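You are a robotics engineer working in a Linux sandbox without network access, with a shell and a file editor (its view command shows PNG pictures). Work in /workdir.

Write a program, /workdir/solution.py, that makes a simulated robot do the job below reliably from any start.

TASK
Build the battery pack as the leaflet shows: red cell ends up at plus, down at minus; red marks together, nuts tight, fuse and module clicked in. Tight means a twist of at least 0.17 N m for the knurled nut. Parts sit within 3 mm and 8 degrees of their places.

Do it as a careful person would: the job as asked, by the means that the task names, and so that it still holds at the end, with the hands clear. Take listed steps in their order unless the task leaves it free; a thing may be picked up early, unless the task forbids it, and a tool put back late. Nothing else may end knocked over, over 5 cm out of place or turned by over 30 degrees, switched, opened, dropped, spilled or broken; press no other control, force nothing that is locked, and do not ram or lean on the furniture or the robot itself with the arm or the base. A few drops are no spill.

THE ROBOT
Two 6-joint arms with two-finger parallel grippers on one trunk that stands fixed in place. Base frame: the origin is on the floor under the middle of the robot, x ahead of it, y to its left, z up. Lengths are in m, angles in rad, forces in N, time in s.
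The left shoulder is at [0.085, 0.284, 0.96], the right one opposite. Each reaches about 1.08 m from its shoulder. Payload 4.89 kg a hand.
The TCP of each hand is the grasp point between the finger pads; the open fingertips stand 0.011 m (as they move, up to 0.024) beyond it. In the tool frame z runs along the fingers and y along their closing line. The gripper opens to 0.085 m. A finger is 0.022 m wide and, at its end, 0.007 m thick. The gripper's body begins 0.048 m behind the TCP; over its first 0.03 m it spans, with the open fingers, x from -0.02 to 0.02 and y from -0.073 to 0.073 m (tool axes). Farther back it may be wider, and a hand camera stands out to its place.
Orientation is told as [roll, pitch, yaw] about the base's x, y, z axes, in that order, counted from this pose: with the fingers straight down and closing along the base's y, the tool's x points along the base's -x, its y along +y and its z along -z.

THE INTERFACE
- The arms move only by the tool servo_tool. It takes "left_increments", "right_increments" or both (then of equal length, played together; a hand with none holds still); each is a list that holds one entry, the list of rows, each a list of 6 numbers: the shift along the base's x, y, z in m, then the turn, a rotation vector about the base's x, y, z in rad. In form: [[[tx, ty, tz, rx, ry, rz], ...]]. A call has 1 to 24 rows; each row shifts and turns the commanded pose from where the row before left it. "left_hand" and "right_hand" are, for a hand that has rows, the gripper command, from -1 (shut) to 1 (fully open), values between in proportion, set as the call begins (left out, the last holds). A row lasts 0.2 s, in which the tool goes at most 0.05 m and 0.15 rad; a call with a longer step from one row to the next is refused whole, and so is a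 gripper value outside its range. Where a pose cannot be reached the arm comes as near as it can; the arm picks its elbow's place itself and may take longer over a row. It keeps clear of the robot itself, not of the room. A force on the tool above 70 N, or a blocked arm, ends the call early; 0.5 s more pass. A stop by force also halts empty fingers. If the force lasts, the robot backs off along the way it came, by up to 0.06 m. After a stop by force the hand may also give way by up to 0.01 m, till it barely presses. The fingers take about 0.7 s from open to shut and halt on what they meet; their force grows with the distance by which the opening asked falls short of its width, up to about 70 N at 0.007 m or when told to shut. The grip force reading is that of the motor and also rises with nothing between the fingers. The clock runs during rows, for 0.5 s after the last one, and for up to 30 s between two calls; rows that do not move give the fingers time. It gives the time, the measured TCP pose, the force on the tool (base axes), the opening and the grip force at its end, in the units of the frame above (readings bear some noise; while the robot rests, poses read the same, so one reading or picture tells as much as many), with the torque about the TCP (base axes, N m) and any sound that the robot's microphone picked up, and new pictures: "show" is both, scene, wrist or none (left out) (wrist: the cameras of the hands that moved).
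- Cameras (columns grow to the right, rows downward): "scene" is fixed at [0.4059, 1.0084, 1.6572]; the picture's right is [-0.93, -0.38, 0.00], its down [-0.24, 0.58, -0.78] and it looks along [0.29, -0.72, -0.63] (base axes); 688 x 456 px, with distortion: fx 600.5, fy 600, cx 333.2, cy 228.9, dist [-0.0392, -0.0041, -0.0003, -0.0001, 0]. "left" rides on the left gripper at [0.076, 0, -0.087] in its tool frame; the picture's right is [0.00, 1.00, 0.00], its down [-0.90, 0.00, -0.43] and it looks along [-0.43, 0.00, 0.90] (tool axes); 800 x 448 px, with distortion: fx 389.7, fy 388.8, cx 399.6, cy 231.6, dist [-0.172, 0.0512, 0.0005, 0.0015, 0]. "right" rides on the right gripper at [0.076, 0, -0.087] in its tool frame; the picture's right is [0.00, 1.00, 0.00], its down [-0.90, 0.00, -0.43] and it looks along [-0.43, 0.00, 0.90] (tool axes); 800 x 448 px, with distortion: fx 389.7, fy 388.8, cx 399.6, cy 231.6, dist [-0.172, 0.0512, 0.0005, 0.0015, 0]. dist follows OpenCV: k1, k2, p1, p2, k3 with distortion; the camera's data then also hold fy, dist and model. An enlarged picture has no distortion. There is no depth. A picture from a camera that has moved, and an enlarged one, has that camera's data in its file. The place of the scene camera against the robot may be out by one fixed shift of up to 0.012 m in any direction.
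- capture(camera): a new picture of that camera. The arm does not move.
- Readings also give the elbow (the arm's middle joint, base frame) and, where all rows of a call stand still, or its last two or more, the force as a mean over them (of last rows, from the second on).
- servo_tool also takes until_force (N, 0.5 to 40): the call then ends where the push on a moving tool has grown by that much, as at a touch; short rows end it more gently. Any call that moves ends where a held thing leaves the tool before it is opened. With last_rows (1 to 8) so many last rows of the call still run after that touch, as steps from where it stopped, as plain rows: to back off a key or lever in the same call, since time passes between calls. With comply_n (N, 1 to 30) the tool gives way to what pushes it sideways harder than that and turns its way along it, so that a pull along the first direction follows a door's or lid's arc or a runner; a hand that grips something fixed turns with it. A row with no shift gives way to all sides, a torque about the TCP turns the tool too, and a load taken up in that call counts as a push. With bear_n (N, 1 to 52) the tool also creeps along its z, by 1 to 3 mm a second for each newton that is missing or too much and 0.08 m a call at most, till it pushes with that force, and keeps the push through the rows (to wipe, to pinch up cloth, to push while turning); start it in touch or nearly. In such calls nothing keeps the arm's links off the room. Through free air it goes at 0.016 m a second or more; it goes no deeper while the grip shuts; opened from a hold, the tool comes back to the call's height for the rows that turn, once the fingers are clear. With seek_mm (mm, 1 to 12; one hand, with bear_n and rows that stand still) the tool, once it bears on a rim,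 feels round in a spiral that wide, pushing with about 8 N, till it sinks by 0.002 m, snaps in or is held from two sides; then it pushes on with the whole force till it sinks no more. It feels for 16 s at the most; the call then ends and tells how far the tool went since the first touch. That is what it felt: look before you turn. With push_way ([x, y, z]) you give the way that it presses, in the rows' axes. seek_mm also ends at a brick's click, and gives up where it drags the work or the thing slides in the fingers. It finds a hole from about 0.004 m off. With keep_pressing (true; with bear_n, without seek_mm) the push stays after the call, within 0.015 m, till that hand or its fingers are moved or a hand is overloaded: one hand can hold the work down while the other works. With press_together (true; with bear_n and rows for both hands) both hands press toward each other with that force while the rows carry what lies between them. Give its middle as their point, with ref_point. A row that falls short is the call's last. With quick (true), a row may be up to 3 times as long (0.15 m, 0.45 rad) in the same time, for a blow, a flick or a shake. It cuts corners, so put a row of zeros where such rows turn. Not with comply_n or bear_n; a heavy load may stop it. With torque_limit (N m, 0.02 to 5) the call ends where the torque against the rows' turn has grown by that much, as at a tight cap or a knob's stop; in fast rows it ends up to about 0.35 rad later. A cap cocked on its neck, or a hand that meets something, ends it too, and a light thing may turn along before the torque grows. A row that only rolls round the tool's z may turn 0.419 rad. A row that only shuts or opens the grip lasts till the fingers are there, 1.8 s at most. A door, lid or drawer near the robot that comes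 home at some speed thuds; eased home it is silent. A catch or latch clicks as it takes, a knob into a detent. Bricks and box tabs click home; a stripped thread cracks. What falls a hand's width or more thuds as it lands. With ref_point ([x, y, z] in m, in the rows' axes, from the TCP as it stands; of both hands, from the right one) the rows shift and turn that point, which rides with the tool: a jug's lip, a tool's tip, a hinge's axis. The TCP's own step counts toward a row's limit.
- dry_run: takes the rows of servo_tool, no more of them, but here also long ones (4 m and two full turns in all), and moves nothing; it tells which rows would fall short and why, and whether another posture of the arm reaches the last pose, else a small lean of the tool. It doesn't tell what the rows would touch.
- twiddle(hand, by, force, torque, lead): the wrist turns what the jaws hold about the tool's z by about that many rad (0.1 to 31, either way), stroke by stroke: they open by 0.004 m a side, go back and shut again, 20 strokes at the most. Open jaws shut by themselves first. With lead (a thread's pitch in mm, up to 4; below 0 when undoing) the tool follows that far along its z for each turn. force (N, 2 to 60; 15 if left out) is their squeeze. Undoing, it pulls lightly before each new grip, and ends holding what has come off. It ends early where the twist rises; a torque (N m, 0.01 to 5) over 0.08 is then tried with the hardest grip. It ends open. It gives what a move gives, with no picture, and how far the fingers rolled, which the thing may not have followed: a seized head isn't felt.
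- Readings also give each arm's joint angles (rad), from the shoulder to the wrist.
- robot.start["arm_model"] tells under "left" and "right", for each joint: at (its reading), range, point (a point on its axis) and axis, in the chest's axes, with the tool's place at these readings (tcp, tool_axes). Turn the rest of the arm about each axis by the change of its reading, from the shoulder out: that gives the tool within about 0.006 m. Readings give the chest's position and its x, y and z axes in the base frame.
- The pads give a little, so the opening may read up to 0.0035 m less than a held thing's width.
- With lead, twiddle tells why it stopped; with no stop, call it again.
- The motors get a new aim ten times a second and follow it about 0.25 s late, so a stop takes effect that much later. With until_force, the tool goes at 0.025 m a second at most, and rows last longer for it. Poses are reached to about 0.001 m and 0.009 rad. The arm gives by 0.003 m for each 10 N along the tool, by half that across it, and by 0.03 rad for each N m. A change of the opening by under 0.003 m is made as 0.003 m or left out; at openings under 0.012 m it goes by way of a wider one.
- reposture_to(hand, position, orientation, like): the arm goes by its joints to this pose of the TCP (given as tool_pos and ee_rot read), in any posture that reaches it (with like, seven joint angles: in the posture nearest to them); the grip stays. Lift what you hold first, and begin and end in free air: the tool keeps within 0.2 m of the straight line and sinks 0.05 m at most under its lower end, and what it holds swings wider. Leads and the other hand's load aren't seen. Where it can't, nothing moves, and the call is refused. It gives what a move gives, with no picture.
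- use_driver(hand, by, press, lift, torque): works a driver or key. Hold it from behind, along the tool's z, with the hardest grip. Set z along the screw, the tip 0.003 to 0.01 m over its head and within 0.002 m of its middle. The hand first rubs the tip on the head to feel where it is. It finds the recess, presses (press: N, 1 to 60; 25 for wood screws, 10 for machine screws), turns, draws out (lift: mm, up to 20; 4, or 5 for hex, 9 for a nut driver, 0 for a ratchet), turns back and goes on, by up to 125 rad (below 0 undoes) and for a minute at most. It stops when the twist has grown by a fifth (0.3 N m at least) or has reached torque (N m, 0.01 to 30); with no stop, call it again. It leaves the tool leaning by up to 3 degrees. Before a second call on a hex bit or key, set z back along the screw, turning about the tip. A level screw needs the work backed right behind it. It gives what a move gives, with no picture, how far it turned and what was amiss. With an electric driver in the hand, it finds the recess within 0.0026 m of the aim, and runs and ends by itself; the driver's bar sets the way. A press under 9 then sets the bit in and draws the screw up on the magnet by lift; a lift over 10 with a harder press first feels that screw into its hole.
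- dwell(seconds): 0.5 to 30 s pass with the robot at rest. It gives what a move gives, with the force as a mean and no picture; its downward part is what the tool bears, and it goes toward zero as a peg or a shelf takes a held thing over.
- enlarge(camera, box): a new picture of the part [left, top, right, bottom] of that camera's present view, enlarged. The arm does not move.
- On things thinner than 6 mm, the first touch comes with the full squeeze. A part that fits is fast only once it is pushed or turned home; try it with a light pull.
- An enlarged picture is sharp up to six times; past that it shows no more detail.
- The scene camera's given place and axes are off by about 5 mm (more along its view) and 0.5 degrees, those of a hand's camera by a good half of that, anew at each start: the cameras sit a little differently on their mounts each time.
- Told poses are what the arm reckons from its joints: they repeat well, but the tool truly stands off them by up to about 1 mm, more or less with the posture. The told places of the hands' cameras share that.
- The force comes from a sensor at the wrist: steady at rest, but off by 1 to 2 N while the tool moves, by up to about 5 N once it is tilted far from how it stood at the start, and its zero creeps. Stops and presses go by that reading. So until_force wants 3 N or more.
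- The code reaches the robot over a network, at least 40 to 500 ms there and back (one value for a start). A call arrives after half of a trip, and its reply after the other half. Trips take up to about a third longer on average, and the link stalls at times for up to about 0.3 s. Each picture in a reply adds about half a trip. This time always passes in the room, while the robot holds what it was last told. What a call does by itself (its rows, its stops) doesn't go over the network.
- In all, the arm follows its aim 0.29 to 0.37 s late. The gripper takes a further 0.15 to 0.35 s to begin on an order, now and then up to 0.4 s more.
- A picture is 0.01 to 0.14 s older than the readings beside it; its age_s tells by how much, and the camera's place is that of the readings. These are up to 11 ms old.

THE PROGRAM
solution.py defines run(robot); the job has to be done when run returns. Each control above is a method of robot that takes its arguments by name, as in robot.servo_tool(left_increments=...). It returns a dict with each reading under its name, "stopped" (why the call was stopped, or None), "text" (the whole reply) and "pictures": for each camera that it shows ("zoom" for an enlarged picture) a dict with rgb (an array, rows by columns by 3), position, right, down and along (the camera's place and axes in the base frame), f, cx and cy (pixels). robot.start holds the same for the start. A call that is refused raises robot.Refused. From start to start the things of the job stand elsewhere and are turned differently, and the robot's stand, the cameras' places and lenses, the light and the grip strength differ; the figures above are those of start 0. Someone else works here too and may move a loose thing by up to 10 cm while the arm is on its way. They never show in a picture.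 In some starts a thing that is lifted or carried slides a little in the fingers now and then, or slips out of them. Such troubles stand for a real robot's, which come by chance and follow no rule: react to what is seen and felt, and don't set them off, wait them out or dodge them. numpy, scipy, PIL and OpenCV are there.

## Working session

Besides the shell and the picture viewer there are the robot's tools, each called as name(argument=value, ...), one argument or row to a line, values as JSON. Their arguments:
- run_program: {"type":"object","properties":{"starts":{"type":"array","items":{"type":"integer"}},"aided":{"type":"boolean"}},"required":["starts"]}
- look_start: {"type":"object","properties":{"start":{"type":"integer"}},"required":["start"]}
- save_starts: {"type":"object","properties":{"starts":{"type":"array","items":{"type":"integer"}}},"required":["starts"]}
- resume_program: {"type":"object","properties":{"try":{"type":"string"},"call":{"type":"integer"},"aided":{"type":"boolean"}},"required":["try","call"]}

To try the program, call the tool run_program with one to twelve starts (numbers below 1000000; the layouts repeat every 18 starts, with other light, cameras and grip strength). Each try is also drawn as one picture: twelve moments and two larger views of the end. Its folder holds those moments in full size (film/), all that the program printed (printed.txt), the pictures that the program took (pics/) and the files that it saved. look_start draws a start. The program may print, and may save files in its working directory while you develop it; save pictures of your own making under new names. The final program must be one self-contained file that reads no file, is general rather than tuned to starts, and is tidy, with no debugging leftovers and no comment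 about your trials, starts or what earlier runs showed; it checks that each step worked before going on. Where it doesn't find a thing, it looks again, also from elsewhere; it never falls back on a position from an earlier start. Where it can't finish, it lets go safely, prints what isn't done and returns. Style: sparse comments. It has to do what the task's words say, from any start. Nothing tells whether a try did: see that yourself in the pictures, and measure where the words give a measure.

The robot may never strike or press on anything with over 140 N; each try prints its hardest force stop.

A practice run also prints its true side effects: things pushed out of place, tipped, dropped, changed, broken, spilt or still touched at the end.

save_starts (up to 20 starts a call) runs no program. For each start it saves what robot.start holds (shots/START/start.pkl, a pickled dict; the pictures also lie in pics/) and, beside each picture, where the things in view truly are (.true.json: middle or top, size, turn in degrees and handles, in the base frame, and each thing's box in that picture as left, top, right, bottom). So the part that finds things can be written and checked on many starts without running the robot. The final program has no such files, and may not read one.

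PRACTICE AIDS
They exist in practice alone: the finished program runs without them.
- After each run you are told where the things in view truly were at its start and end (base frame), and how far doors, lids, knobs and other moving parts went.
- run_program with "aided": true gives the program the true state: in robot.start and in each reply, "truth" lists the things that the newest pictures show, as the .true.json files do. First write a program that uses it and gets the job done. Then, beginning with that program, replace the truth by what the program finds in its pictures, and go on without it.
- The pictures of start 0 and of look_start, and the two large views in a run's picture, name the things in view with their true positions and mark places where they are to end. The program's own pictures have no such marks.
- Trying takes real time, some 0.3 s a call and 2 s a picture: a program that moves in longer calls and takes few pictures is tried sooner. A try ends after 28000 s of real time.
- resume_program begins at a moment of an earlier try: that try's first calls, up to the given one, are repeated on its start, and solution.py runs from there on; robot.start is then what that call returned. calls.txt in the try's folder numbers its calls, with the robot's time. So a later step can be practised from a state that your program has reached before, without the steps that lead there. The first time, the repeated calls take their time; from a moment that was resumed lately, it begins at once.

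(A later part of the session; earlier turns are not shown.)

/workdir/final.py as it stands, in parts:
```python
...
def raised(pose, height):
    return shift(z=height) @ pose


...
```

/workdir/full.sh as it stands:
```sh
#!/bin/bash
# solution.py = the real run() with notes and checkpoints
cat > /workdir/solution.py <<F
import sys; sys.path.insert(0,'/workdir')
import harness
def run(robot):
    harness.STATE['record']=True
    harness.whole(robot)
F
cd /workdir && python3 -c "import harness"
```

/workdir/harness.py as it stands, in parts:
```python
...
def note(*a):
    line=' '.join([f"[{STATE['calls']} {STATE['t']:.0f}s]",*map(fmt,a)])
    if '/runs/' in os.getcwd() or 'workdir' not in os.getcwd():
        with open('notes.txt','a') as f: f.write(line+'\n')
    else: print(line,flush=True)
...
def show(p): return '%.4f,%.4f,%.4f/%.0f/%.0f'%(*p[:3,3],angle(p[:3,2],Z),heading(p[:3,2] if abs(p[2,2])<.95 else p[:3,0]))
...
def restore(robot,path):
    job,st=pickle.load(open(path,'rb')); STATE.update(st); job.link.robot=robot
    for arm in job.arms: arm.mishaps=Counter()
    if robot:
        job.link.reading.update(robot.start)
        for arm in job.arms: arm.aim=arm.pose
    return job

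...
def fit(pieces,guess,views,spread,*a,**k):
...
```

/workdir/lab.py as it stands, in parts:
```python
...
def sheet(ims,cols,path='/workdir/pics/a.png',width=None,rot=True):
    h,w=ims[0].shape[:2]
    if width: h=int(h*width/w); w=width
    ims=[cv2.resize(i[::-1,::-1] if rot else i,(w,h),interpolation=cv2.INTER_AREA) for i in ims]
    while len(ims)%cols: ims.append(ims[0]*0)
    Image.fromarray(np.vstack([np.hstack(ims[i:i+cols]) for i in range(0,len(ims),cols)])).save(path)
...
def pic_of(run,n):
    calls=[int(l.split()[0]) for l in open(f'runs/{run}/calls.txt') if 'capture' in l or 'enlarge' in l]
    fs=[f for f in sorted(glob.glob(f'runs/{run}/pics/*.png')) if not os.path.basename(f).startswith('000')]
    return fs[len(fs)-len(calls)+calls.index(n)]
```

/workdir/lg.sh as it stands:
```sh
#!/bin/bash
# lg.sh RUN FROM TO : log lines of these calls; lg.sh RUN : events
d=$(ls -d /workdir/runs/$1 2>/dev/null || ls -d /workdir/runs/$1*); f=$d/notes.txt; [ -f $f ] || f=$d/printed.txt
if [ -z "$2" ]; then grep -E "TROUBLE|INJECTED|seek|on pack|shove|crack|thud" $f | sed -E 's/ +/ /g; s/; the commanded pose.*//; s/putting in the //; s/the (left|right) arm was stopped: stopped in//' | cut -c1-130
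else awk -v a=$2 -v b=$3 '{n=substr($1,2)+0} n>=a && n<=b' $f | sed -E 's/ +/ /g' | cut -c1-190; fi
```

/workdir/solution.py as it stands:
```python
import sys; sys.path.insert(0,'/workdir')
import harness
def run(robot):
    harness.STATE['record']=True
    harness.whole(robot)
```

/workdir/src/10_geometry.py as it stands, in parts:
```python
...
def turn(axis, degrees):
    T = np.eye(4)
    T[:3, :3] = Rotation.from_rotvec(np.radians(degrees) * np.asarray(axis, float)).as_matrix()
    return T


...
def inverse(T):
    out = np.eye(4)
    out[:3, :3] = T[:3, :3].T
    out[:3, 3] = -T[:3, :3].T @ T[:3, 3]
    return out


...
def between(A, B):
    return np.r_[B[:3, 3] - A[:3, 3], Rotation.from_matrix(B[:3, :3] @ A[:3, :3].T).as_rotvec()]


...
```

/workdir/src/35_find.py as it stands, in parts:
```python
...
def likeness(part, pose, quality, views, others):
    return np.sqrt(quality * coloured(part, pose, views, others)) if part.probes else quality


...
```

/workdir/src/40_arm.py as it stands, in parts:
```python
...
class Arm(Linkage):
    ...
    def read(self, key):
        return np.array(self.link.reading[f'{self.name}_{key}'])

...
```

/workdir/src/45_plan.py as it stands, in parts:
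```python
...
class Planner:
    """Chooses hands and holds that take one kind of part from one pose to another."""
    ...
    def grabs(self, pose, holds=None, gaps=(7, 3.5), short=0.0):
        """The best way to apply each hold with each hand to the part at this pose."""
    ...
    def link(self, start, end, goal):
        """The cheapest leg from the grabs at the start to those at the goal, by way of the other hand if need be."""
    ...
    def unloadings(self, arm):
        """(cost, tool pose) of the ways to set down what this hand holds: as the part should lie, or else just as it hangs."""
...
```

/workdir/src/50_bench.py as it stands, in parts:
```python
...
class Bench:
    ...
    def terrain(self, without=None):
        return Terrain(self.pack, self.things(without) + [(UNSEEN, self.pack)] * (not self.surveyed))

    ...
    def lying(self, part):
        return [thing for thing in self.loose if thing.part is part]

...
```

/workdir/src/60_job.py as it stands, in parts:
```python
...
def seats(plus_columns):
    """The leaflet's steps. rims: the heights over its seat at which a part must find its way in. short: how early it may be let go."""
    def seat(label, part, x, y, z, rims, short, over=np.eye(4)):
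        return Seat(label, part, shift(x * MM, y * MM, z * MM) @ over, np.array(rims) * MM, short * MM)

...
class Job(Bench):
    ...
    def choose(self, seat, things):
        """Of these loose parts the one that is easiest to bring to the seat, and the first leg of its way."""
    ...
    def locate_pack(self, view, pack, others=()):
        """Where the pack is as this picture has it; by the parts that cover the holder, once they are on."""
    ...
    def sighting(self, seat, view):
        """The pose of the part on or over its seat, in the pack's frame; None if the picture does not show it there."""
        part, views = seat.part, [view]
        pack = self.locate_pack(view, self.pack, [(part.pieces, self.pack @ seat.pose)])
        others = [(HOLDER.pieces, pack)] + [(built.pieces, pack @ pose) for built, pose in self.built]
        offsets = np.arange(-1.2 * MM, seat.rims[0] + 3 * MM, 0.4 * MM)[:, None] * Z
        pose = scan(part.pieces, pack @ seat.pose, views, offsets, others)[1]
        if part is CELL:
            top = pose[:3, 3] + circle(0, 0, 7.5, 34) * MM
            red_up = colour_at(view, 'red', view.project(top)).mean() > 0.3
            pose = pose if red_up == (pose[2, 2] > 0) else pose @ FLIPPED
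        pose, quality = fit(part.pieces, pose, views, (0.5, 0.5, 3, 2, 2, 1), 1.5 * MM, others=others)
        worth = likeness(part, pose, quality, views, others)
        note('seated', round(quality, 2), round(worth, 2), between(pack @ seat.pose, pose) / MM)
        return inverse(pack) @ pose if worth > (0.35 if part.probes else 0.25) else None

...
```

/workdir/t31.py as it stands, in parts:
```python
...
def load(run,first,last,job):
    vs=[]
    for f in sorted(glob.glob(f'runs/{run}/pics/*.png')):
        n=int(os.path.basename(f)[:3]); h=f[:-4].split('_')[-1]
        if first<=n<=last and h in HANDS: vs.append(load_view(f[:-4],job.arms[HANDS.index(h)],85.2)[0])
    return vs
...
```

View /workdir/pics/a.png

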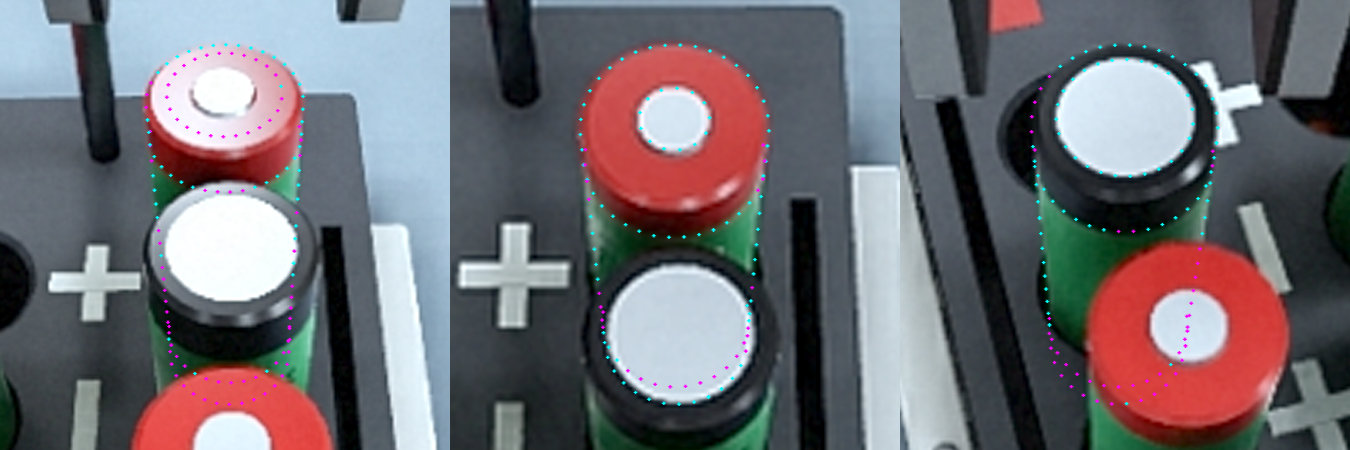

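```bash
cd /workdir && cat > t45.py <<'E'
from lab import *
res=[]
for f in sorted(glob.glob('runs/02[4-7]*/fits/*sighting_cell.pkl')):
    name,pieces,guess,views,spread,ar,k,(pose,q)=pickle.load(open(f,'rb'))
    w=[likeness(CELL,*fit(CELL.pieces,g,views,spread,*ar,**k),views,k['others']) for g in (guess,guess@FLIPPED)]
    res.append((round(w[0]-w[1],2),round(w[0],2),round(w[1],2),guess[2,2]>0,f))
print(len(res))
for r in sorted(res)[:10]: print(*r)
E
python3 t45.py
```

```text
81
-0.19 0.38 0.57 False runs/027_start38/fits/0244_1_sighting_cell.pkl
0.22 0.88 0.66 True runs/024_start32/fits/0240_1_sighting_cell.pkl
0.22 0.89 0.67 True runs/024_start32/fits/0154_1_sighting_cell.pkl
0.23 0.86 0.63 True runs/024_start34/fits/0136_1_sighting_cell.pkl
0.23 0.88 0.66 True runs/027_start43/fits/0159_1_sighting_cell.pkl
0.24 0.84 0.6 True runs/027_start43/fits/0179_1_sighting_cell.pkl
0.24 0.86 0.62 True runs/024_start32/fits/0137_1_sighting_cell.pkl
0.24 0.87 0.63 True runs/024_start34/fits/0240_1_sighting_cell.pkl
0.25 0.85 0.6 True runs/027_start37/fits/0245_1_sighting_cell.pkl
0.25 0.9 0.65 True runs/024_start34/fits/0152_1_sighting_cell.pkl
```

```bash
cd /workdir && python3 - <<'E'
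p='src/60_job.py'; s=open(p).read()
a=s.index("        if part is CELL:\n            top ="); b=s.index("        return inverse(pack) @ pose if worth")
s=s[:a]+'''        guesses = [pose, pose @ FLIPPED] if part is CELL else [pose]
        fits = [fit(part.pieces, guess, views, (0.5, 0.5, 3, 2, 2, 1), 1.5 * MM, others=others) for guess in guesses]
        worth, pose = max(((likeness(part, *entry, views, others), entry[0]) for entry in fits), key=lambda entry: entry[0])
        note('seated', round(worth, 2), between(pack @ seat.pose, pose) / MM)
'''+s[b:]
open(p,'w').write(s)
E
cat > t46.py <<'E'
from lab import *
job=restore(None,'runs/027_start43/ck384.pkl'); seat=seats(job.plus_columns)[12]
leg,thing,planner=job.choose(seat,job.lying(GUARD)); g=leg.grabs[-1]; arm=g.arm
tool=raised(job.pack@seat.pose@g.twin@g.hold.pose,.07)
job.link.reading['right_tool_pos']=tool[:3,3]-arm.bias; job.link.reading['right_ee_rot']=Rotation.from_matrix((tool@turn(Y,180))[:3,:3]).as_euler('xyz'); job.link.reading['right_gripper_width']=.003
arm.held,arm.hold,arm.grasp=thing,g.hold,inverse(g.hold.pose)
t=time.time(); ways=sorted(Planner(GUARD,[arm],job.pack,job.terrain()).unloadings(arm),key=lambda w:w[0]); print(len(ways),time.time()-t)
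for c,tool in ways[:8]: print(round(c,2),show(tool@arm.grasp))
f='runs/027_start43/fits/0392_0_locate_pack_holder.pkl'
name,pieces,guess,views,spread,ar,kw,(pose,q)=pickle.load(open(f,'rb'))
t=time.time(); print(between(job.pack,job.locate_pack(views[0],job.pack,ar[2][:1]))/MM,time.time()-t)
E
python3 t46.py
```

```text
42 0.27848029136657715
9.07 0.8286,-0.3004,0.7844/0/-90
9.09 0.8286,-0.3004,0.7844/0/-45
9.09 0.8286,-0.3004,0.7844/0/-135
9.15 0.8286,-0.3004,0.7844/0/-0
9.16 0.8286,-0.3004,0.7844/0/180
9.28 0.8286,-0.3004,0.7844/0/45
9.29 0.8286,-0.3004,0.7844/0/135
9.33 0.8188,-0.1303,0.7844/0/-90
[384 834s] pack 0.55 [ 0.4309  0.5182  0.0586 -0.0004 -0.0412  1.2828]
[ 0.432   0.5181  0.0586 -0.0004 -0.0412  1.2828] 0.33495545387268066
```

```bash
cd /workdir && ./full.sh && python3 build.py
```

```text
undefined: set()
never used: {'row'}
unused in proposals {'row'}
2040 lines; longest 155
```

run_program(
  starts=[61,44,45,46,51],
)

```text
start 61: the program ran to its end; ended at 2158 s after 1045 calls; force stops 0; side effects: none; picture: runs/028_start61/film.png
truly, at the start (base frame, m): battery cell middle [0.722, 0.435, 0.75], turned -2.0 degrees; battery cell middle [0.7, 0.285, 0.785], turned -90.0 degrees; battery cell middle [0.664, 0.263, 0.785], turned -4.0 degrees; battery cell middle [0.658, 0.161, 0.785], turned -166.0 degrees; battery cell middle [0.76, 0.34, 0.785], turned -90.0 degrees; battery cell middle [0.76, 0.285, 0.785], turned -65.0 degrees; battery cell middle [0.76, 0.23, 0.785], turned -115.0 degrees; battery cell middle [0.76, 0.175, 0.785], turned -90.0 degrees; nylon sleeve middle [0.842, 0.364, 0.763], turned 110.0 degrees; side guard middle [0.911, -0.145, 0.788], turned -90.0 degrees; nylon sleeve middle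 [0.717, 0.245, 0.763], turned 161.0 degrees; side guard middle [0.911, -0.275, 0.788], turned -90.0 degrees; cell spacer middle [0.835, -0.21, 0.768], turned -90.0 degrees; contact plate middle [0.718, -0.21, 0.768], turned -90.0 degrees; knurled nut middle [0.657, 0.389, 0.756], turned -154.0 degrees; knurled nut middle [0.664, 0.021, 0.756], turned 83.0 degrees
truly, at the end (base frame, m): battery cell middle [0.852, -0.019, 0.789], turned -140.0 degrees; battery cell middle [0.852, 0.007, 0.789], turned 179.0 degrees; battery cell middle [0.808, 0.059, 0.789], turned -72.0 degrees; battery cell middle [0.807, -0.019, 0.789], turned -17.0 degrees; battery cell middle [0.807, 0.007, 0.789], turned -166.0 degrees; battery cell middle [0.852, 0.033, 0.789], turned 153.0 degrees; battery cell middle [0.808, 0.033, 0.789], turned 16.0 degrees; battery cell middle [0.852, 0.058, 0.789], turned -152.0 degrees; nylon sleeve middle [0.83, 0.088, 0.791], turned 94.0 degrees; side guard middle [0.79, 0.02, 0.789], turned -90.0 degrees; nylon sleeve middle [0.83, -0.048, 0.791], turned 167.0 degrees; cell spacer middle [0.829, 0.02, 0.814], turned -91.0 degrees; contact plate middle [0.829, 0.021, 0.834], turned -91.0 degrees; knurled nut middle [0.83, 0.088, 0.835], turned 101.0 degrees; knurled nut middle [0.829, -0.048, 0.835], turned -7.0 degrees; blade fuse middle [0.83, 0.042, 0.848], turned 89.0 degrees
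While putting in the cell at x -22, y -39: the cell is not in the fingers as it was.
While putting in the cell at x -22, y -39: the cell is not in the fingers as it was.
While putting in the cell at x -22, y 13: the cell is not in the fingers as it was.
While putting in the cell at x -22, y 39: the fingers met something on the way to the cell.
While putting in the cell at x -22, y 39: the fingers met something on the way to the cell.
While putting in the cell at x -22, y 39: the fingers met something on the way to the cell.
While putting in the cell at x -22, y 39: the fingers met something on the way to the cell.
While putting in the cell at x -22, y 39: the fingers met something on the way to the cell.
While putting in the cell at x -22, y 39: the fingers met something on the way to the cell.
While putting in the module: the right arm was stopped: stopped in row 17 (right hand): the held thing left the tool; the commanded pose is now the measured one.
The battery pack is built.

start 44: the program ran to its end; ended at 1402 s after 575 calls; force stops 0; side effects: none; picture: runs/028_start44/film.png
truly, at the start (base frame, m): battery cell middle [0.624, 0.319, 0.785], turned -131.0 degrees; battery cell middle [0.65, 0.235, 0.785], turned -90.0 degrees; battery cell middle [0.657, 0.152, 0.785], turned -90.0 degrees; battery cell middle [0.674, 0.082, 0.785], turned 6.0 degrees; battery cell middle [0.735, 0.28, 0.785], turned -123.0 degrees; battery cell middle [0.71, 0.235, 0.785], turned -65.0 degrees; battery cell middle [0.742, 0.175, 0.785], turned 118.0 degrees; battery cell middle [0.735, 0.112, 0.785], turned 139.0 degrees; nylon sleeve middle [0.684, 0.338, 0.763], turned 141.0 degrees; side guard middle [0.861, -0.195, 0.788], turned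 -90.0 degrees; nylon sleeve middle [0.79, 0.158, 0.757], turned -153.0 degrees; side guard middle [0.861, -0.325, 0.788], turned -90.0 degrees; cell spacer middle [0.785, -0.26, 0.768], turned -90.0 degrees; contact plate middle [0.668, -0.26, 0.768], turned -90.0 degrees; knurled nut middle [0.627, 0.065, 0.756], turned -137.0 degrees; knurled nut middle [0.677, -0.01, 0.756], turned -67.0 degrees
truly, at the end (base frame, m): battery cell middle [0.759, -0.068, 0.789], turned -79.0 degrees; battery cell middle [0.758, -0.042, 0.789], turned -164.0 degrees; battery cell middle [0.802, -0.043, 0.789], turned -45.0 degrees; battery cell middle [0.802, -0.069, 0.789], turned -141.0 degrees; battery cell middle [0.759, -0.016, 0.789], turned -132.0 degrees; battery cell middle [0.802, -0.017, 0.789], turned 154.0 degrees; battery cell middle [0.802, 0.009, 0.789], turned 57.0 degrees; battery cell middle [0.759, 0.01, 0.789], turned 77.0 degrees; nylon sleeve middle [0.781, 0.038, 0.791], turned 139.0 degrees; side guard middle [0.741, -0.029, 0.789], turned -90.0 degrees; nylon sleeve middle [0.781, -0.097, 0.791], turned -149.0 degrees; side guard middle [0.821, -0.029, 0.789], turned 90.0 degrees; cell spacer middle [0.78, -0.03, 0.814], turned -91.0 degrees; contact plate middle [0.78, -0.029, 0.834], turned -91.0 degrees; knurled nut middle [0.78, 0.038, 0.835], turned 143.0 degrees; knurled nut middle [0.78, -0.098, 0.835], turned -98.0 degrees
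The battery pack is built.

start 45: the program ran to its end; ended at 2024 s after 1013 calls; force stops 0; side effects: none; picture: runs/028_start45/film.png
truly, at the start (base frame, m): battery cell middle [0.65, 0.29, 0.785], turned -115.0 degrees; battery cell middle [0.65, 0.235, 0.785], turned -90.0 degrees; battery cell middle [0.65, 0.18, 0.785], turned -65.0 degrees; battery cell middle [0.618, 0.028, 0.785], turned 158.0 degrees; battery cell middle [0.71, 0.29, 0.785], turned -90.0 degrees; battery cell middle [0.71, 0.235, 0.785], turned -65.0 degrees; battery cell middle [0.71, 0.18, 0.785], turned -115.0 degrees; battery cell middle [0.702, 0.085, 0.785], turned -45.0 degrees; nylon sleeve middle [0.807, 0.277, 0.763], turned 59.0 degrees; side guard middle [0.861, -0.195, 0.788], turned -90.0 degrees; nylon sleeve middle [0.697, 0.337, 0.763], turned -147.0 degrees; side guard middle [0.861, -0.325, 0.788], turned -90.0 degrees; cell spacer middle [0.785, -0.26, 0.768], turned -90.0 degrees; contact plate middle [0.668, -0.26, 0.768], turned -90.0 degrees; knurled nut middle [0.607, 0.237, 0.756], turned 159.0 degrees; knurled nut middle [0.779, 0.346, 0.756], turned -70.0 degrees
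truly, at the end (base frame, m): battery cell middle [0.759, -0.069, 0.789], turned -87.0 degrees; battery cell middle [0.759, 0.009, 0.789], turned 44.0 degrees; battery cell middle [0.759, -0.043, 0.789], turned -124.0 degrees; battery cell middle [0.802, -0.068, 0.789], turned 67.0 degrees; battery cell middle [0.803, -0.017, 0.789], turned -180.0 degrees; battery cell middle [0.759, -0.016, 0.789], turned 170.0 degrees; battery cell middle [0.803, 0.009, 0.789], turned -175.0 degrees; battery cell middle [0.803, -0.043, 0.789], turned -1.0 degrees; nylon sleeve middle [0.78, -0.098, 0.791], turned 58.0 degrees; side guard middle [0.798, -0.292, 0.759], turned 178.0 degrees; nylon sleeve middle [0.781, 0.038, 0.791], turned -147.0 degrees; side guard middle [0.821, -0.03, 0.789], turned 90.0 degrees; cell spacer middle [0.781, -0.03, 0.814], turned -90.0 degrees; contact plate middle [0.668, -0.26, 0.768], turned -90.0 degrees; knurled nut middle [0.607, 0.237, 0.756], turned 159.0 degrees; knurled nut middle [0.779, 0.346, 0.756], turned -70.0 degrees
While putting in the cell at x -22, y -13: the left arm was stopped: stopped in row 6 (left hand): the held thing left the tool; the commanded pose is now the measured one.
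While putting in the cell at x -22, y 39: the left arm was stopped: stopped in row 4 (left hand): the held thing left the tool; the commanded pose is now the measured one.
While putting in the guard at x -40: the guard does not sit in its place.
While putting in the guard at x -40: the guard does not sit in its place.
While putting in the guard at x -40: the guard does not sit in its place.
While putting in the guard at x -40: the guard met something on its way down.
While putting in the guard at x -40: the fingers missed the guard.
While putting in the guard at x -40: the fingers missed the guard.
While putting in the guard at x -40: the fingers missed the guard.
While putting in the guard at x -40: no guard was found.
While putting in the guard at x -40: the fingers missed the guard.
While putting in the guard at x -40: the guard lies where no hand can take it.
Gave up putting in the guard at x -40.
Not done: guard at x -40; contact plate; nut at y 68; nut at y -68; fuse; module.

start 46: the program ran to its end; ended at 1376 s after 630 calls; force stops 0; side effects: none; picture: runs/028_start46/film.png
truly, at the start (base frame, m): battery cell middle [0.641, 0.333, 0.785], turned -32.0 degrees; battery cell middle [0.63, 0.262, 0.785], turned 26.0 degrees; battery cell middle [0.624, 0.18, 0.785], turned 2.0 degrees; battery cell middle [0.691, 0.053, 0.785], turned -12.0 degrees; battery cell middle [0.736, 0.29, 0.785], turned -24.0 degrees; battery cell middle [0.71, 0.235, 0.785], turned -65.0 degrees; battery cell middle [0.71, 0.18, 0.785], turned -115.0 degrees; battery cell middle [0.71, 0.125, 0.785], turned -90.0 degrees; nylon sleeve middle [0.803, 0.276, 0.763], turned 32.0 degrees; side guard middle [0.861, -0.195, 0.788], turned -90.0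 degrees; nylon sleeve middle [0.759, 0.077, 0.763], turned 133.0 degrees; side guard middle [0.861, -0.325, 0.788], turned -90.0 degrees; cell spacer middle [0.795, -0.362, 0.763], turned -84.0 degrees; contact plate middle [0.668, -0.26, 0.768], turned -90.0 degrees; knurled nut middle [0.615, 0.052, 0.756], turned 156.0 degrees; knurled nut middle [0.697, -0.009, 0.756], turned 112.0 degrees
truly, at the end (base frame, m): battery cell middle [0.757, -0.069, 0.789], turned -179.0 degrees; battery cell middle [0.801, -0.07, 0.789], turned -124.0 degrees; side guard middle [0.739, -0.03, 0.789], turned -90.0 degrees; nylon sleeve middle [0.779, -0.098, 0.791], turned 55.0 degrees; cell spacer middle [0.779, -0.031, 0.814], turned 90.0 degrees; contact plate middle [0.779, -0.031, 0.834], turned -90.0 degrees; knurled nut middle [0.78, 0.038, 0.835], turned 75.0 degrees; knurled nut middle [0.779, -0.098, 0.835], turned 51.0 degrees; blade fuse middle [0.779, -0.01, 0.848], turned -89.0 degrees; balance module middle [0.78, -0.05, 0.854], turned 91.0 degrees
While putting in the fuse: the fuse lies where no hand can take it.
While putting in the fuse: the fuse lies where no hand can take it.
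While putting in the module: the fingers missed the module.
The battery pack is built.

start 51: the program ran to its end; ended at 1362 s after 617 calls; force stops 0; side effects: none; picture: runs/028_start51/film.png
truly, at the start (base frame, m): battery cell middle [0.727, 0.386, 0.785], turned -25.0 degrees; battery cell middle [0.665, 0.361, 0.785], turned 32.0 degrees; battery cell middle [0.676, 0.249, 0.785], turned -75.0 degrees; battery cell middle [0.679, 0.2, 0.785], turned 83.0 degrees; battery cell middle [0.765, 0.424, 0.785], turned 134.0 degrees; battery cell middle [0.785, 0.347, 0.785], turned -71.0 degrees; battery cell middle [0.76, 0.28, 0.785], turned -115.0 degrees; battery cell middle [0.762, 0.183, 0.785], turned 2.0 degrees; nylon sleeve middle [0.666, 0.418, 0.763], turned 129.0 degrees; side guard middle [0.911, -0.095, 0.788], turned -90.0 degrees; nylon sleeve middle [0.746, 0.097, 0.763], turned 88.0 degrees; side guard middle [0.911, -0.225, 0.788], turned -90.0 degrees; cell spacer middle [0.825, -0.269, 0.76], turned 87.0 degrees; contact plate middle [0.718, -0.16, 0.768], turned -90.0 degrees; knurled nut middle [0.753, 0.017, 0.756], turned 45.0 degrees; knurled nut middle [0.862, 0.264, 0.756], turned 104.0 degrees
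truly, at the end (base frame, m): battery cell middle [0.852, 0.03, 0.789], turned 118.0 degrees; battery cell middle [0.808, 0.031, 0.789], turned -136.0 degrees; side guard middle [0.79, 0.07, 0.789], turned -90.0 degrees; nylon sleeve middle [0.829, 0.002, 0.791], turned 102.0 degrees; cell spacer middle [0.83, 0.069, 0.814], turned 90.0 degrees; contact plate middle [0.83, 0.069, 0.834], turned -90.0 degrees; knurled nut middle [0.831, 0.138, 0.835], turned -41.0 degrees; knurled nut middle [0.83, 0.002, 0.835], turned 12.0 degrees; blade fuse middle [0.83, 0.09, 0.849], turned 91.0 degrees; balance module middle [0.83, 0.05, 0.854], turned 90.0 degrees
While putting in the sleeve at y 68: the sleeve is not where it was.
While putting in the fuse: the fuse met something on its way down.
The battery pack is built.
```

```bash
cd /workdir && n=$(grep "CHECKPOINT spacer" runs/028_start45/notes.txt | head -1 | sed -E 's/^\[([0-9]+).*/\1/'); ./lg.sh 028_start45 $n 1100 | sed -E 's/survey.*\(guard/survey (guard/; s/\(fuse.*//' | grep -v -E "spot|close " | cut -c1-150 | head -130
```

```text
[415 892s] pack 0.68 [ 0.4 -1.2 -0.1 0. 0. -0.1]
[415 892s] seated 0.82 [ 0.1 -0.2 0. 1.9 4.1 -6.2]
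[415 892s] CHECKPOINT spacer
[415 892s] plan guard at x 40 0.8613,-0.3247,0.7874/1/0 1.29 ((right 0 17 0.00) (right 0 9 13.60)) False
[417 898s] confirm guard 0.73 [ 1. 0.4 -0. -12.9 -6.2 2.2]
[420 905s] closed 3.20 76.0 [-4.8 -0.1 0.3]
[424 914s] regard 0.74 [-0.6 -0.4 -0.2 7.8 -1.4 1.5]
[424 914s] pack 0.62 [ 0. 0. 0. -0. -0. -1.3]
[428 921s] regard 0.79 [-0.6 -1. 1.5 3.7 0.5 6.6]
[428 921s] pack 0.55 [ 0.1 0.1 -0. -0.1 0. -2.9]
[430 925s] aligned [-0. -0.1 -0.1 0.1 0.4 -1.3]
[431 927s] sunk 13.60 [ 0.5 0.2 13.5 -0.1 -2.4 1.3] [-0.9 0.3 0. ] [ 0.6 -1.4 0.3]
[434 930s] pack 0.54 [ 0.3 -0.3 0. -0. -0. -0.5]
[434 930s] seated 0.80 [ 0. -0.1 -1.9 9.2 3.2 -0.9]
[437 937s] press touch [ 0.4 -0.2 0.2 -2. -0. 3.2] [-1.1 0.5 1.7]
[438 939s] bear 12 [ 0.3 0. -0.3 4. -5. 0. ] [-1.1 0.2 12.9] None 
[439 940s] bear 4 [ 0.1 0. 0.2 -2. 3. 0. ] [-0.9 -0.2 4.4] None 
[439 940s] pressed [ 0.7 -0.2 -0.1 2. -5. 3.2]
[440 942s] CHECKPOINT guard at x 40
[440 942s] plan guard at x -40 0.8618,-0.1957,0.7865/1/-180 1.22 ((right 0 17 0.00) (right 0 9 13.60)) False
[442 944s] confirm guard 0.76 [ 0.9 0.1 -0.1 2.2 -1.6 -1.5]
[445 951s] closed 3.20 76.1 [-6.4 -0.9 0.8]
[448 955s] regard 0.74 [-0.4 -0.9 0. -1.9 -2.9 -0.7]
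[448 955s] pack 0.55 [ 0.2 -0. 0. 0. 0. -1. ]
[451 961s] regard 0.90 [ -5.3 -0.9 5.9 -1.8 -81.1 1. ]
[451 961s] pack 0.58 [ 0.1 -0.2 0.1 0. 0. -2.7]
[453 965s] aligned [-0.7 -0.1 -0.3 1.7 4.5 3. ]
[454 966s] sunk 13.60 [ 0.7 -0. 13.1 -1.7 -4.5 -3. ] [-1.4 -0.9 0.1] [ 1.5 -2. 0.3]
[457 969s] pack 0.49 [ 0.2 -0.3 -0. 0. 0. -0.8]
[457 969s] seated 0.66 [ 0.1 -0. 3.2 -0.1 5.4 0. ]
[460 976s] press touch [ 0.4 0.1 15.3 -6. -0. 3.2] [-1. 0. 1.8]
[461 978s] bear 12 [-0.1 0. -0.5 -1. -3. 0. ] [-0.9 -1.1 11.1] None 
[462 979s] bear 4 [ 0.1 0.1 0.2 2. 1. -0. ] [-1.1 -0.2 4.8] None 
[462 979s] pressed [ 0.3 0.1 14.8 -7. -3. 3.2]
[463 981s] TROUBLE putting in the guard at x -40 the guard does not sit in its place
[466 984s] pack 0.56 [ 0.2 -0.1 0. 0. 0. -1.4]
[466 984s] seated 0.85 [ 0. -0. 1.1 -0.9 6.6 0.3]
[469 990s] press touch [ 0.1 0.4 15.2 -2. -0. 1.2] [-0.9 0.1 1.2]
[470 992s] bear 12 [ 0.8 -0.2 -0.4 0. -5. 0. ] [-1.1 0.8 11.5] None 
[471 994s] bear 4 [-0.4 0.2 0.2 2. 3. 1. ] [-1.1 1.3 5.1] None 
[471 994s] pressed [ 0.9 0.2 14.8 -2. -5. 1.2]
[494 1024s] survey (guard 0.7407,-0.0302,0.7895/0/0) (plate 0.6685,-0.2602,0.7569/0/-0) 
[494 1024s] plan guard at x -40 0.7407,-0.0302,0.7895/0/0 1.87 ((right 0 17 12.60) (right 0 9 13.60)) False
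[496 1036s] confirm guard 0.80 [ 0.8 -0.4 -0. -1.6 -1.8 -0.5]
[499 1042s] closed 2.70 76.0 [-2.8 -0.1 1.3]
[502 1046s] regard 0.58 [ 3.1 -1.2 2.2 -11.3 144.5 -1.6]
[502 1046s] pack 0.53 [ 0.4 -0. 0. -0. 0. -0.6]
[506 1053s] regard 0.59 [ 1.3 -0.1 0. 2.2 2.4 0.2]
[506 1053s] pack 0.54 [ 0.3 -0.1 0.1 0. 0. -1.2]
[508 1057s] aligned [ 0.3 -0.2 -0.1 -3.5 3.1 6. ]
[509 1058s] sunk 13.60 [-0.5 -0.2 13.1 1.5 -2.1 -4.8] [-0.3 -0.8 1.6] [ 1. -0.5 0.1]
[512 1061s] pack 0.53 [ 0.5 -0. 0. 0. 0. -1. ]
[512 1061s] seated 0.71 [ -0.1 0. 8.8 -1.8 -11.3 -1.8]
[515 1068s] press touch [-0.1 0.5 15.5 -3. 0. -3.8] [-1.2 0. 1.8]
[516 1070s] bear 12 [ 1. 0. -0.4 -1. -6. 0. ] [-1.3 0.4 11.6] None 
[517 1072s] bear 4 [-0.8 -0.2 0.3 1. 4. -0. ] [-1.4 -0.2 4.2] None 
[517 1072s] pressed [ 0.9 0.5 15.1 -4. -6. -3.8]
[518 1073s] TROUBLE putting in the guard at x -40 the guard does not sit in its place
[521 1076s] pack 0.54 [ 0.6 0. 0.1 0. 0. -0.9]
[521 1076s] seated 0.73 [-0.1 -0. 11.6 0. -9.2 -0.8]
[524 1083s] press touch [ 1.1 0.1 15.5 -4. -2. 1.2] [-1. 0.3 3. ]
[525 1084s] bear 12 [-0.5 0. -0.4 0. -5. -1. ] [-0.5 -0.7 11.9] None 
[526 1086s] bear 4 [ 0.2 0.1 0.2 2. 3. -0. ] [-0.9 -0.2 4.7] None 
[526 1086s] pressed [ 0.6 0.1 15.1 -4. -7. 0.2]
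[549 1117s] survey (guard 0.7406,-0.0301,0.8000/1/-0) (plate 0.6686,-0.2603,0.7570/0/0) 
[549 1117s] plan guard at x -40 0.7406,-0.0301,0.8000/1/-0 1.23 ((right 0 17 1.90) (right 0 9 13.60)) False
[551 1128s] confirm guard 0.78 [ 0.6 -3.3 -0. -6. -1.6 -11. ]
[554 1134s] closed 2.70 75.9 [-3.2 -0.3 0.8]
[557 1137s] regard 0.58 [-2.8 -1.4 5.7 2.4 36.2 -2.5]
[557 1137s] pack 0.55 [ 0.6 -0.3 0.1 -0. 0. -0.9]
[561 1144s] regard 0.62 [ 0. 0.3 0. -19.8 2.1 -2.5]
[561 1144s] pack 0.60 [ 0.4 -0.2 0.1 -0. 0. -1.7]
[563 1148s] aligned [-0. 0.4 1. 0.3 5.6 -1.8]
[564 1150s] sunk 13.60 [-0.3 -0.3 14.9 0.7 -4.6 1.8] [-1.7 -0.7 0.4] [ 1.4 -1.2 0.3]
[567 1153s] pack 0.55 [ 0.4 -0.3 0. 0. -0. -0.9]
[567 1153s] seated 0.67 [ 0. -0. 11.9 2.9 2. 0.9]
[570 1160s] press touch [ 0.5 0.2 15.8 2. 2. 0.2] [-0.4 -0.1 1.7]
[571 1161s] bear 12 [ 0.4 0.1 -0.5 -2. -5. -2. ] [-0.8 -1. 11. ] None 
[572 1163s] bear 4 [-0.2 0. 0.2 2. 3. 2. ] [-1.2 -0.3 4.4] None 
[572 1163s] pressed [ 0.9 0.3 15.3 -0. -3. -1.8]
[573 1164s] TROUBLE putting in the guard at x -40 the guard does not sit in its place
[576 1168s] pack 0.56 [ 0.5 -0.1 0. 0. 0. -0.7]
[576 1168s] seated 0.68 [ 0.1 -0. 13.1 2.3 6.9 -0.8]
[579 1174s] press touch [ 0.5 0.5 15.7 -4. -2. -0.8] [-1.1 0.7 1.7]
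[580 1175s] bear 12 [ 0.5 -0.1 -0.4 1. -5. 1. ] [-1.2 0.9 10.9] None 
[581 1176s] bear 4 [-0.5 0.1 0.3 -1. 3. -2. ] [-0.9 0.1 4.2] None 
[581 1176s] pressed [ 1. 0.4 15.3 -3. -7. 0.2]
[604 1206s] survey (guard 0.7407,-0.0302,0.8015/0/-0) (plate 0.6685,-0.2601,0.7575/0/0) 
[604 1206s] plan guard at x -40 0.7407,-0.0302,0.8015/0/-0 1.15 ((right 0 17 0.60) (right 0 9 13.60)) False
[606 1218s] confirm guard 0.77 [ 1.4 -3.5 -0. -1.3 -1.4 0.7]
[609 1224s] closed 3.20 76.4 [-3.8 0. 1.2]
[612 1227s] regard 0.62 [ -4.2 -0.9 -3.3 -1.4 137.3 -0.5]
[612 1227s] pack 0.54 [ 0.4 -0.1 -0. -0. 0. -0.6]
[615 1234s] TROUBLE putting in the guard at x -40 the guard met something on its way down
[622 1249s] pack 0.63 [ 0.4 0.1 0. 0. -0. -0.6]
[622 1249s] seated 0.00 [0. 0. 4.4 0. 0. 0. ]
[624 1254s] pack 0.69 [ 0.7 -0.1 0.1 -0. 0.1 -1.6]
[624 1254s] seated 0.00 [-0. 0. -1.2 -0.1 -0.2 0. ]
[627 1262s] pack 0.63 [ 0.7 0.4 0.1 0. 0. -0.6]
[627 1262s] seated 0.00 [ 0. 0. 11.6 0. 0. 0. ]
[629 1268s] pack 0.62 [ 0.4 -0. 0. 0. -0. -0.3]
[629 1268s] seated 0.00 [-0. 0. 6.7 6.4 0. -0. ]
[651 1297s] survey (guard 0.7807,-0.3138,0.7554/99/-90) 
[651 1297s] plan guard at x -40 0.7807,-0.3138,0.7554/99/-90 16.99 ((right 0 74 1.10) (right 0 84 0.00)) 0.9107,-0.0900,0.7509/90/120
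[653 1311s] confirm guard 0.69 [ 0.4 0.1 -0.1 -2.9 4.8 0.8]
[656 1317s] closed 62.00 1.7 [-1.6 -1.5 5.8]
[656 1317s] TROUBLE putting in the guard at x -40 the fingers missed the guard
[660 1324s] pack 0.61 [ 0.4 0.3 0. 0. -0. -0.4]
[660 1324s] seated 0.00 [0. 0. 3.6 0. 0. 0. ]
[662 1328s] pack 0.70 [ 0.8 -0.1 0. -0. 0.1 -1.4]
[662 1328s] seated 0.00 [ 0. 0. -1.2 -1.3 0.7 0.4]
[665 1336s] pack 0.64 [ 1.1 0.4 0. 0. 0. -0.7]
[665 1336s] seated 0.00 [ 0. 0. 12. 0. 0. 0.]
[667 1343s] pack 0.61 [ 0.2 0.2 0.1 0. 0. -0.5]
[667 1343s] seated 0.00 [-0. 0. -1. -3.2 -0.3 -0. ]
[689 1371s] survey (guard 0.7807,-0.3108,0.7579/100/-91) 
[689 1371s] plan guard at x -40 0.7807,-0.3108,0.7579/100/-91 6.30 ((right 0 84 0.30) (left 0 9 13.60)) False
[691 1383s] confirm guard 0.57 [-0.1 -1. -0.1 -7.5 16.7 10.9]
[694 1389s] closed 62.00 0.6 [ 0.5 -2.1 4. ]
[694 1389s] TROUBLE putting in the guard at x -40 the fingers missed the guard
[698 1395s] pack 0.62 [ 0.4 0.2 0. 0. -0. -0.4]
[698 1395s] seated 0.00 [0. 0. 3.6 0. 0. 0. ]
[700 1400s] pack 0.69 [ 0.6 -0. 0. -0. 0. -1.3]
[700 1400s] seated 0.00 [ 0. -0. -0. 0. 0.7 0.1]
[703 1408s] pack 0.63 [ 1. 0.2 0.1 0. 0. -0.9]
[703 1408s] seated 0.00 [ 0. 0. -1.6 -0.9 7.1 -0.1]
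[705 1414s] pack 0.61 [ 0.3 0.1 0.1 0. 0. -0.6]
[705 1414s] seated 0.00 [0. 0. 6.3 1.3 0.1 0. ]
[727 1443s] survey (guard 0.7821,-0.3095,0.7556/100/-91) 
[727 1443s] shove 0.7821,-0.3095,0.7556/100/-91 right 0.7301,-0.3616,0.7759/180/-135 0.7442,-0.3475,0.7759/180/-135
```

```bash
cd /workdir && cat > t47.py <<'E'
from lab import *
run=sys.argv[1]; ims=[]
for n in sys.argv[2:]:
    im=np.array(Image.open(pic_of(run,int(n))).convert('RGB')); ims.append(im)
sheet(ims,2,width=800)
E
python3 t47.py 028_start45 448 451 457 466 506 521
```

```text
(no output)
```

View /workdir/pics/a.png

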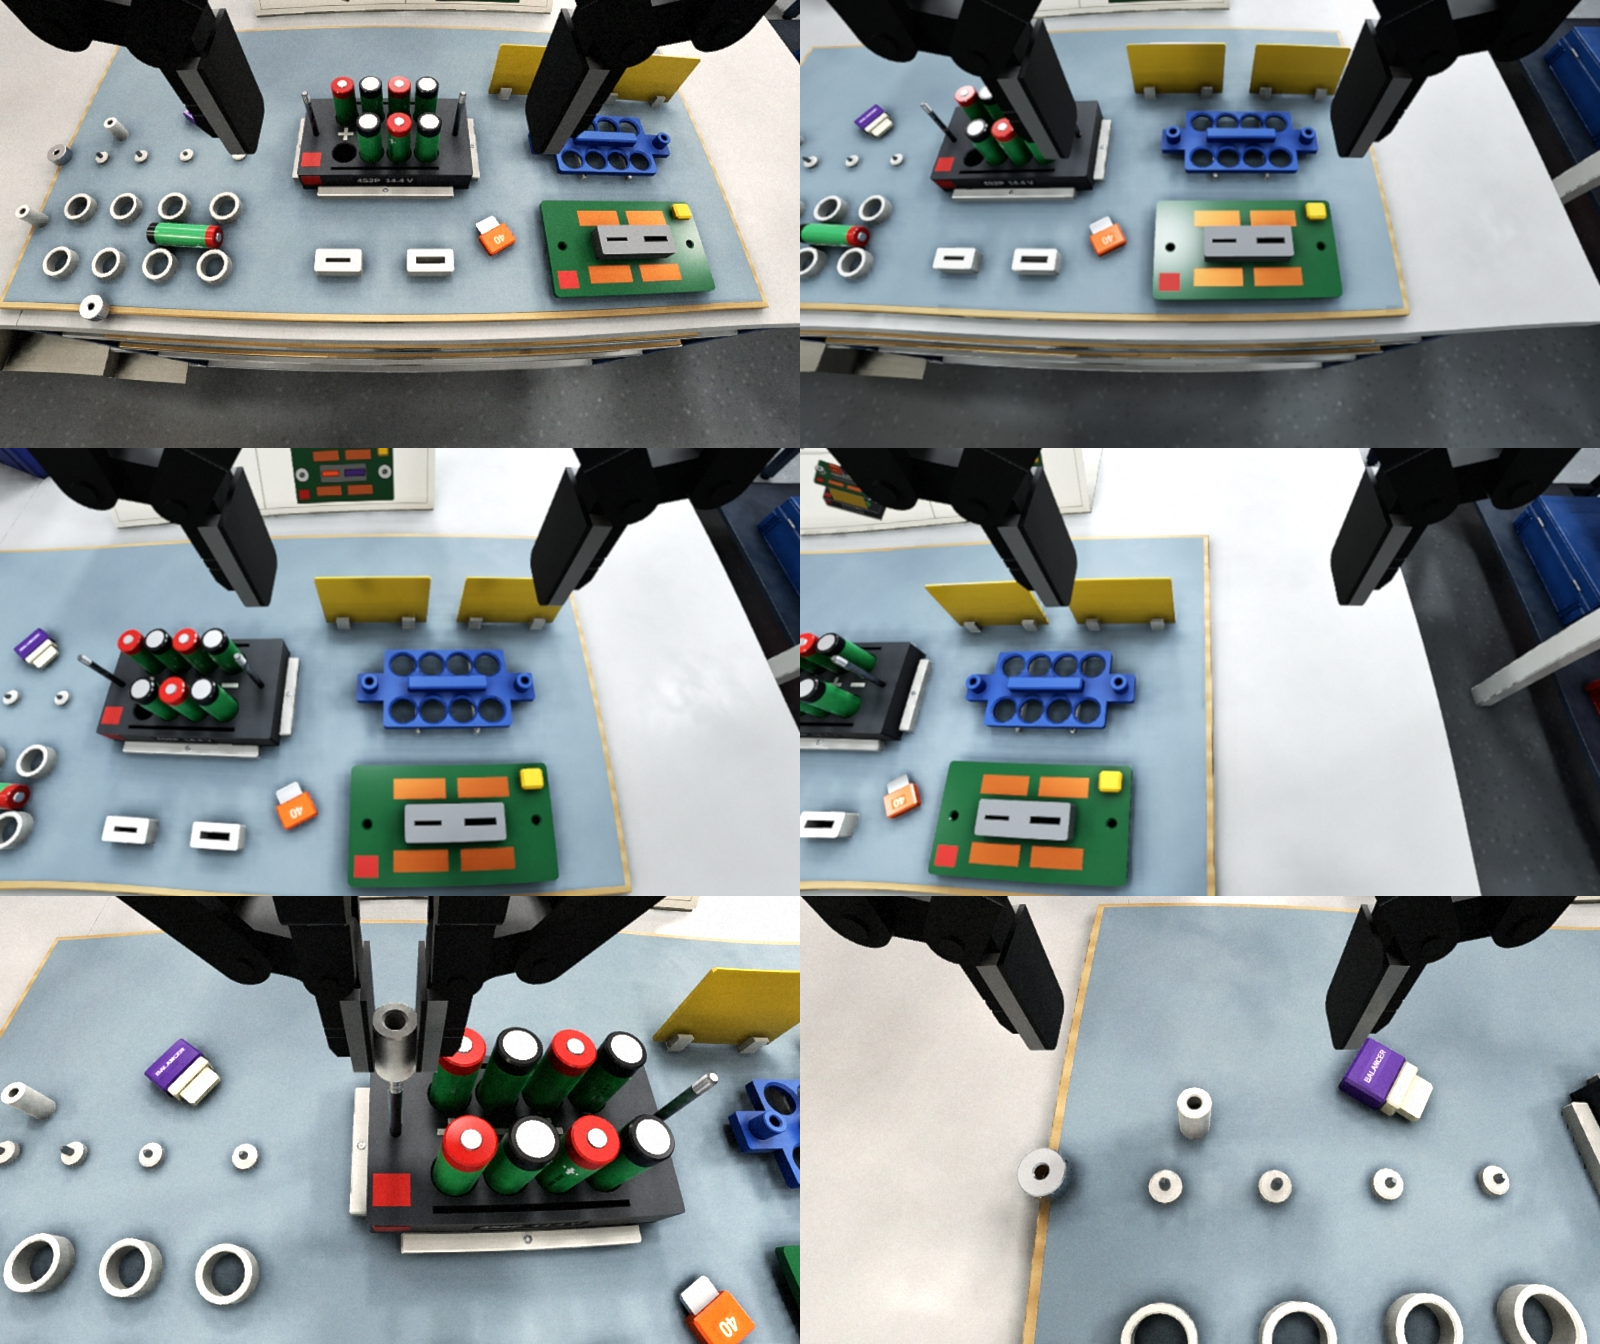

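```bash
cd /workdir && ls runs/028_start45/pics/*.png | wc -l; grep -cE "capture|enlarge" runs/028_start45/calls.txt; sed -i 's/return fs\[len(fs)-len(calls)+calls.index(n)\]/return fs[calls.index(n)]/' lab.py; python3 t47.py 028_start45 448 451 457 466 506 521
```

```text
321
318
```

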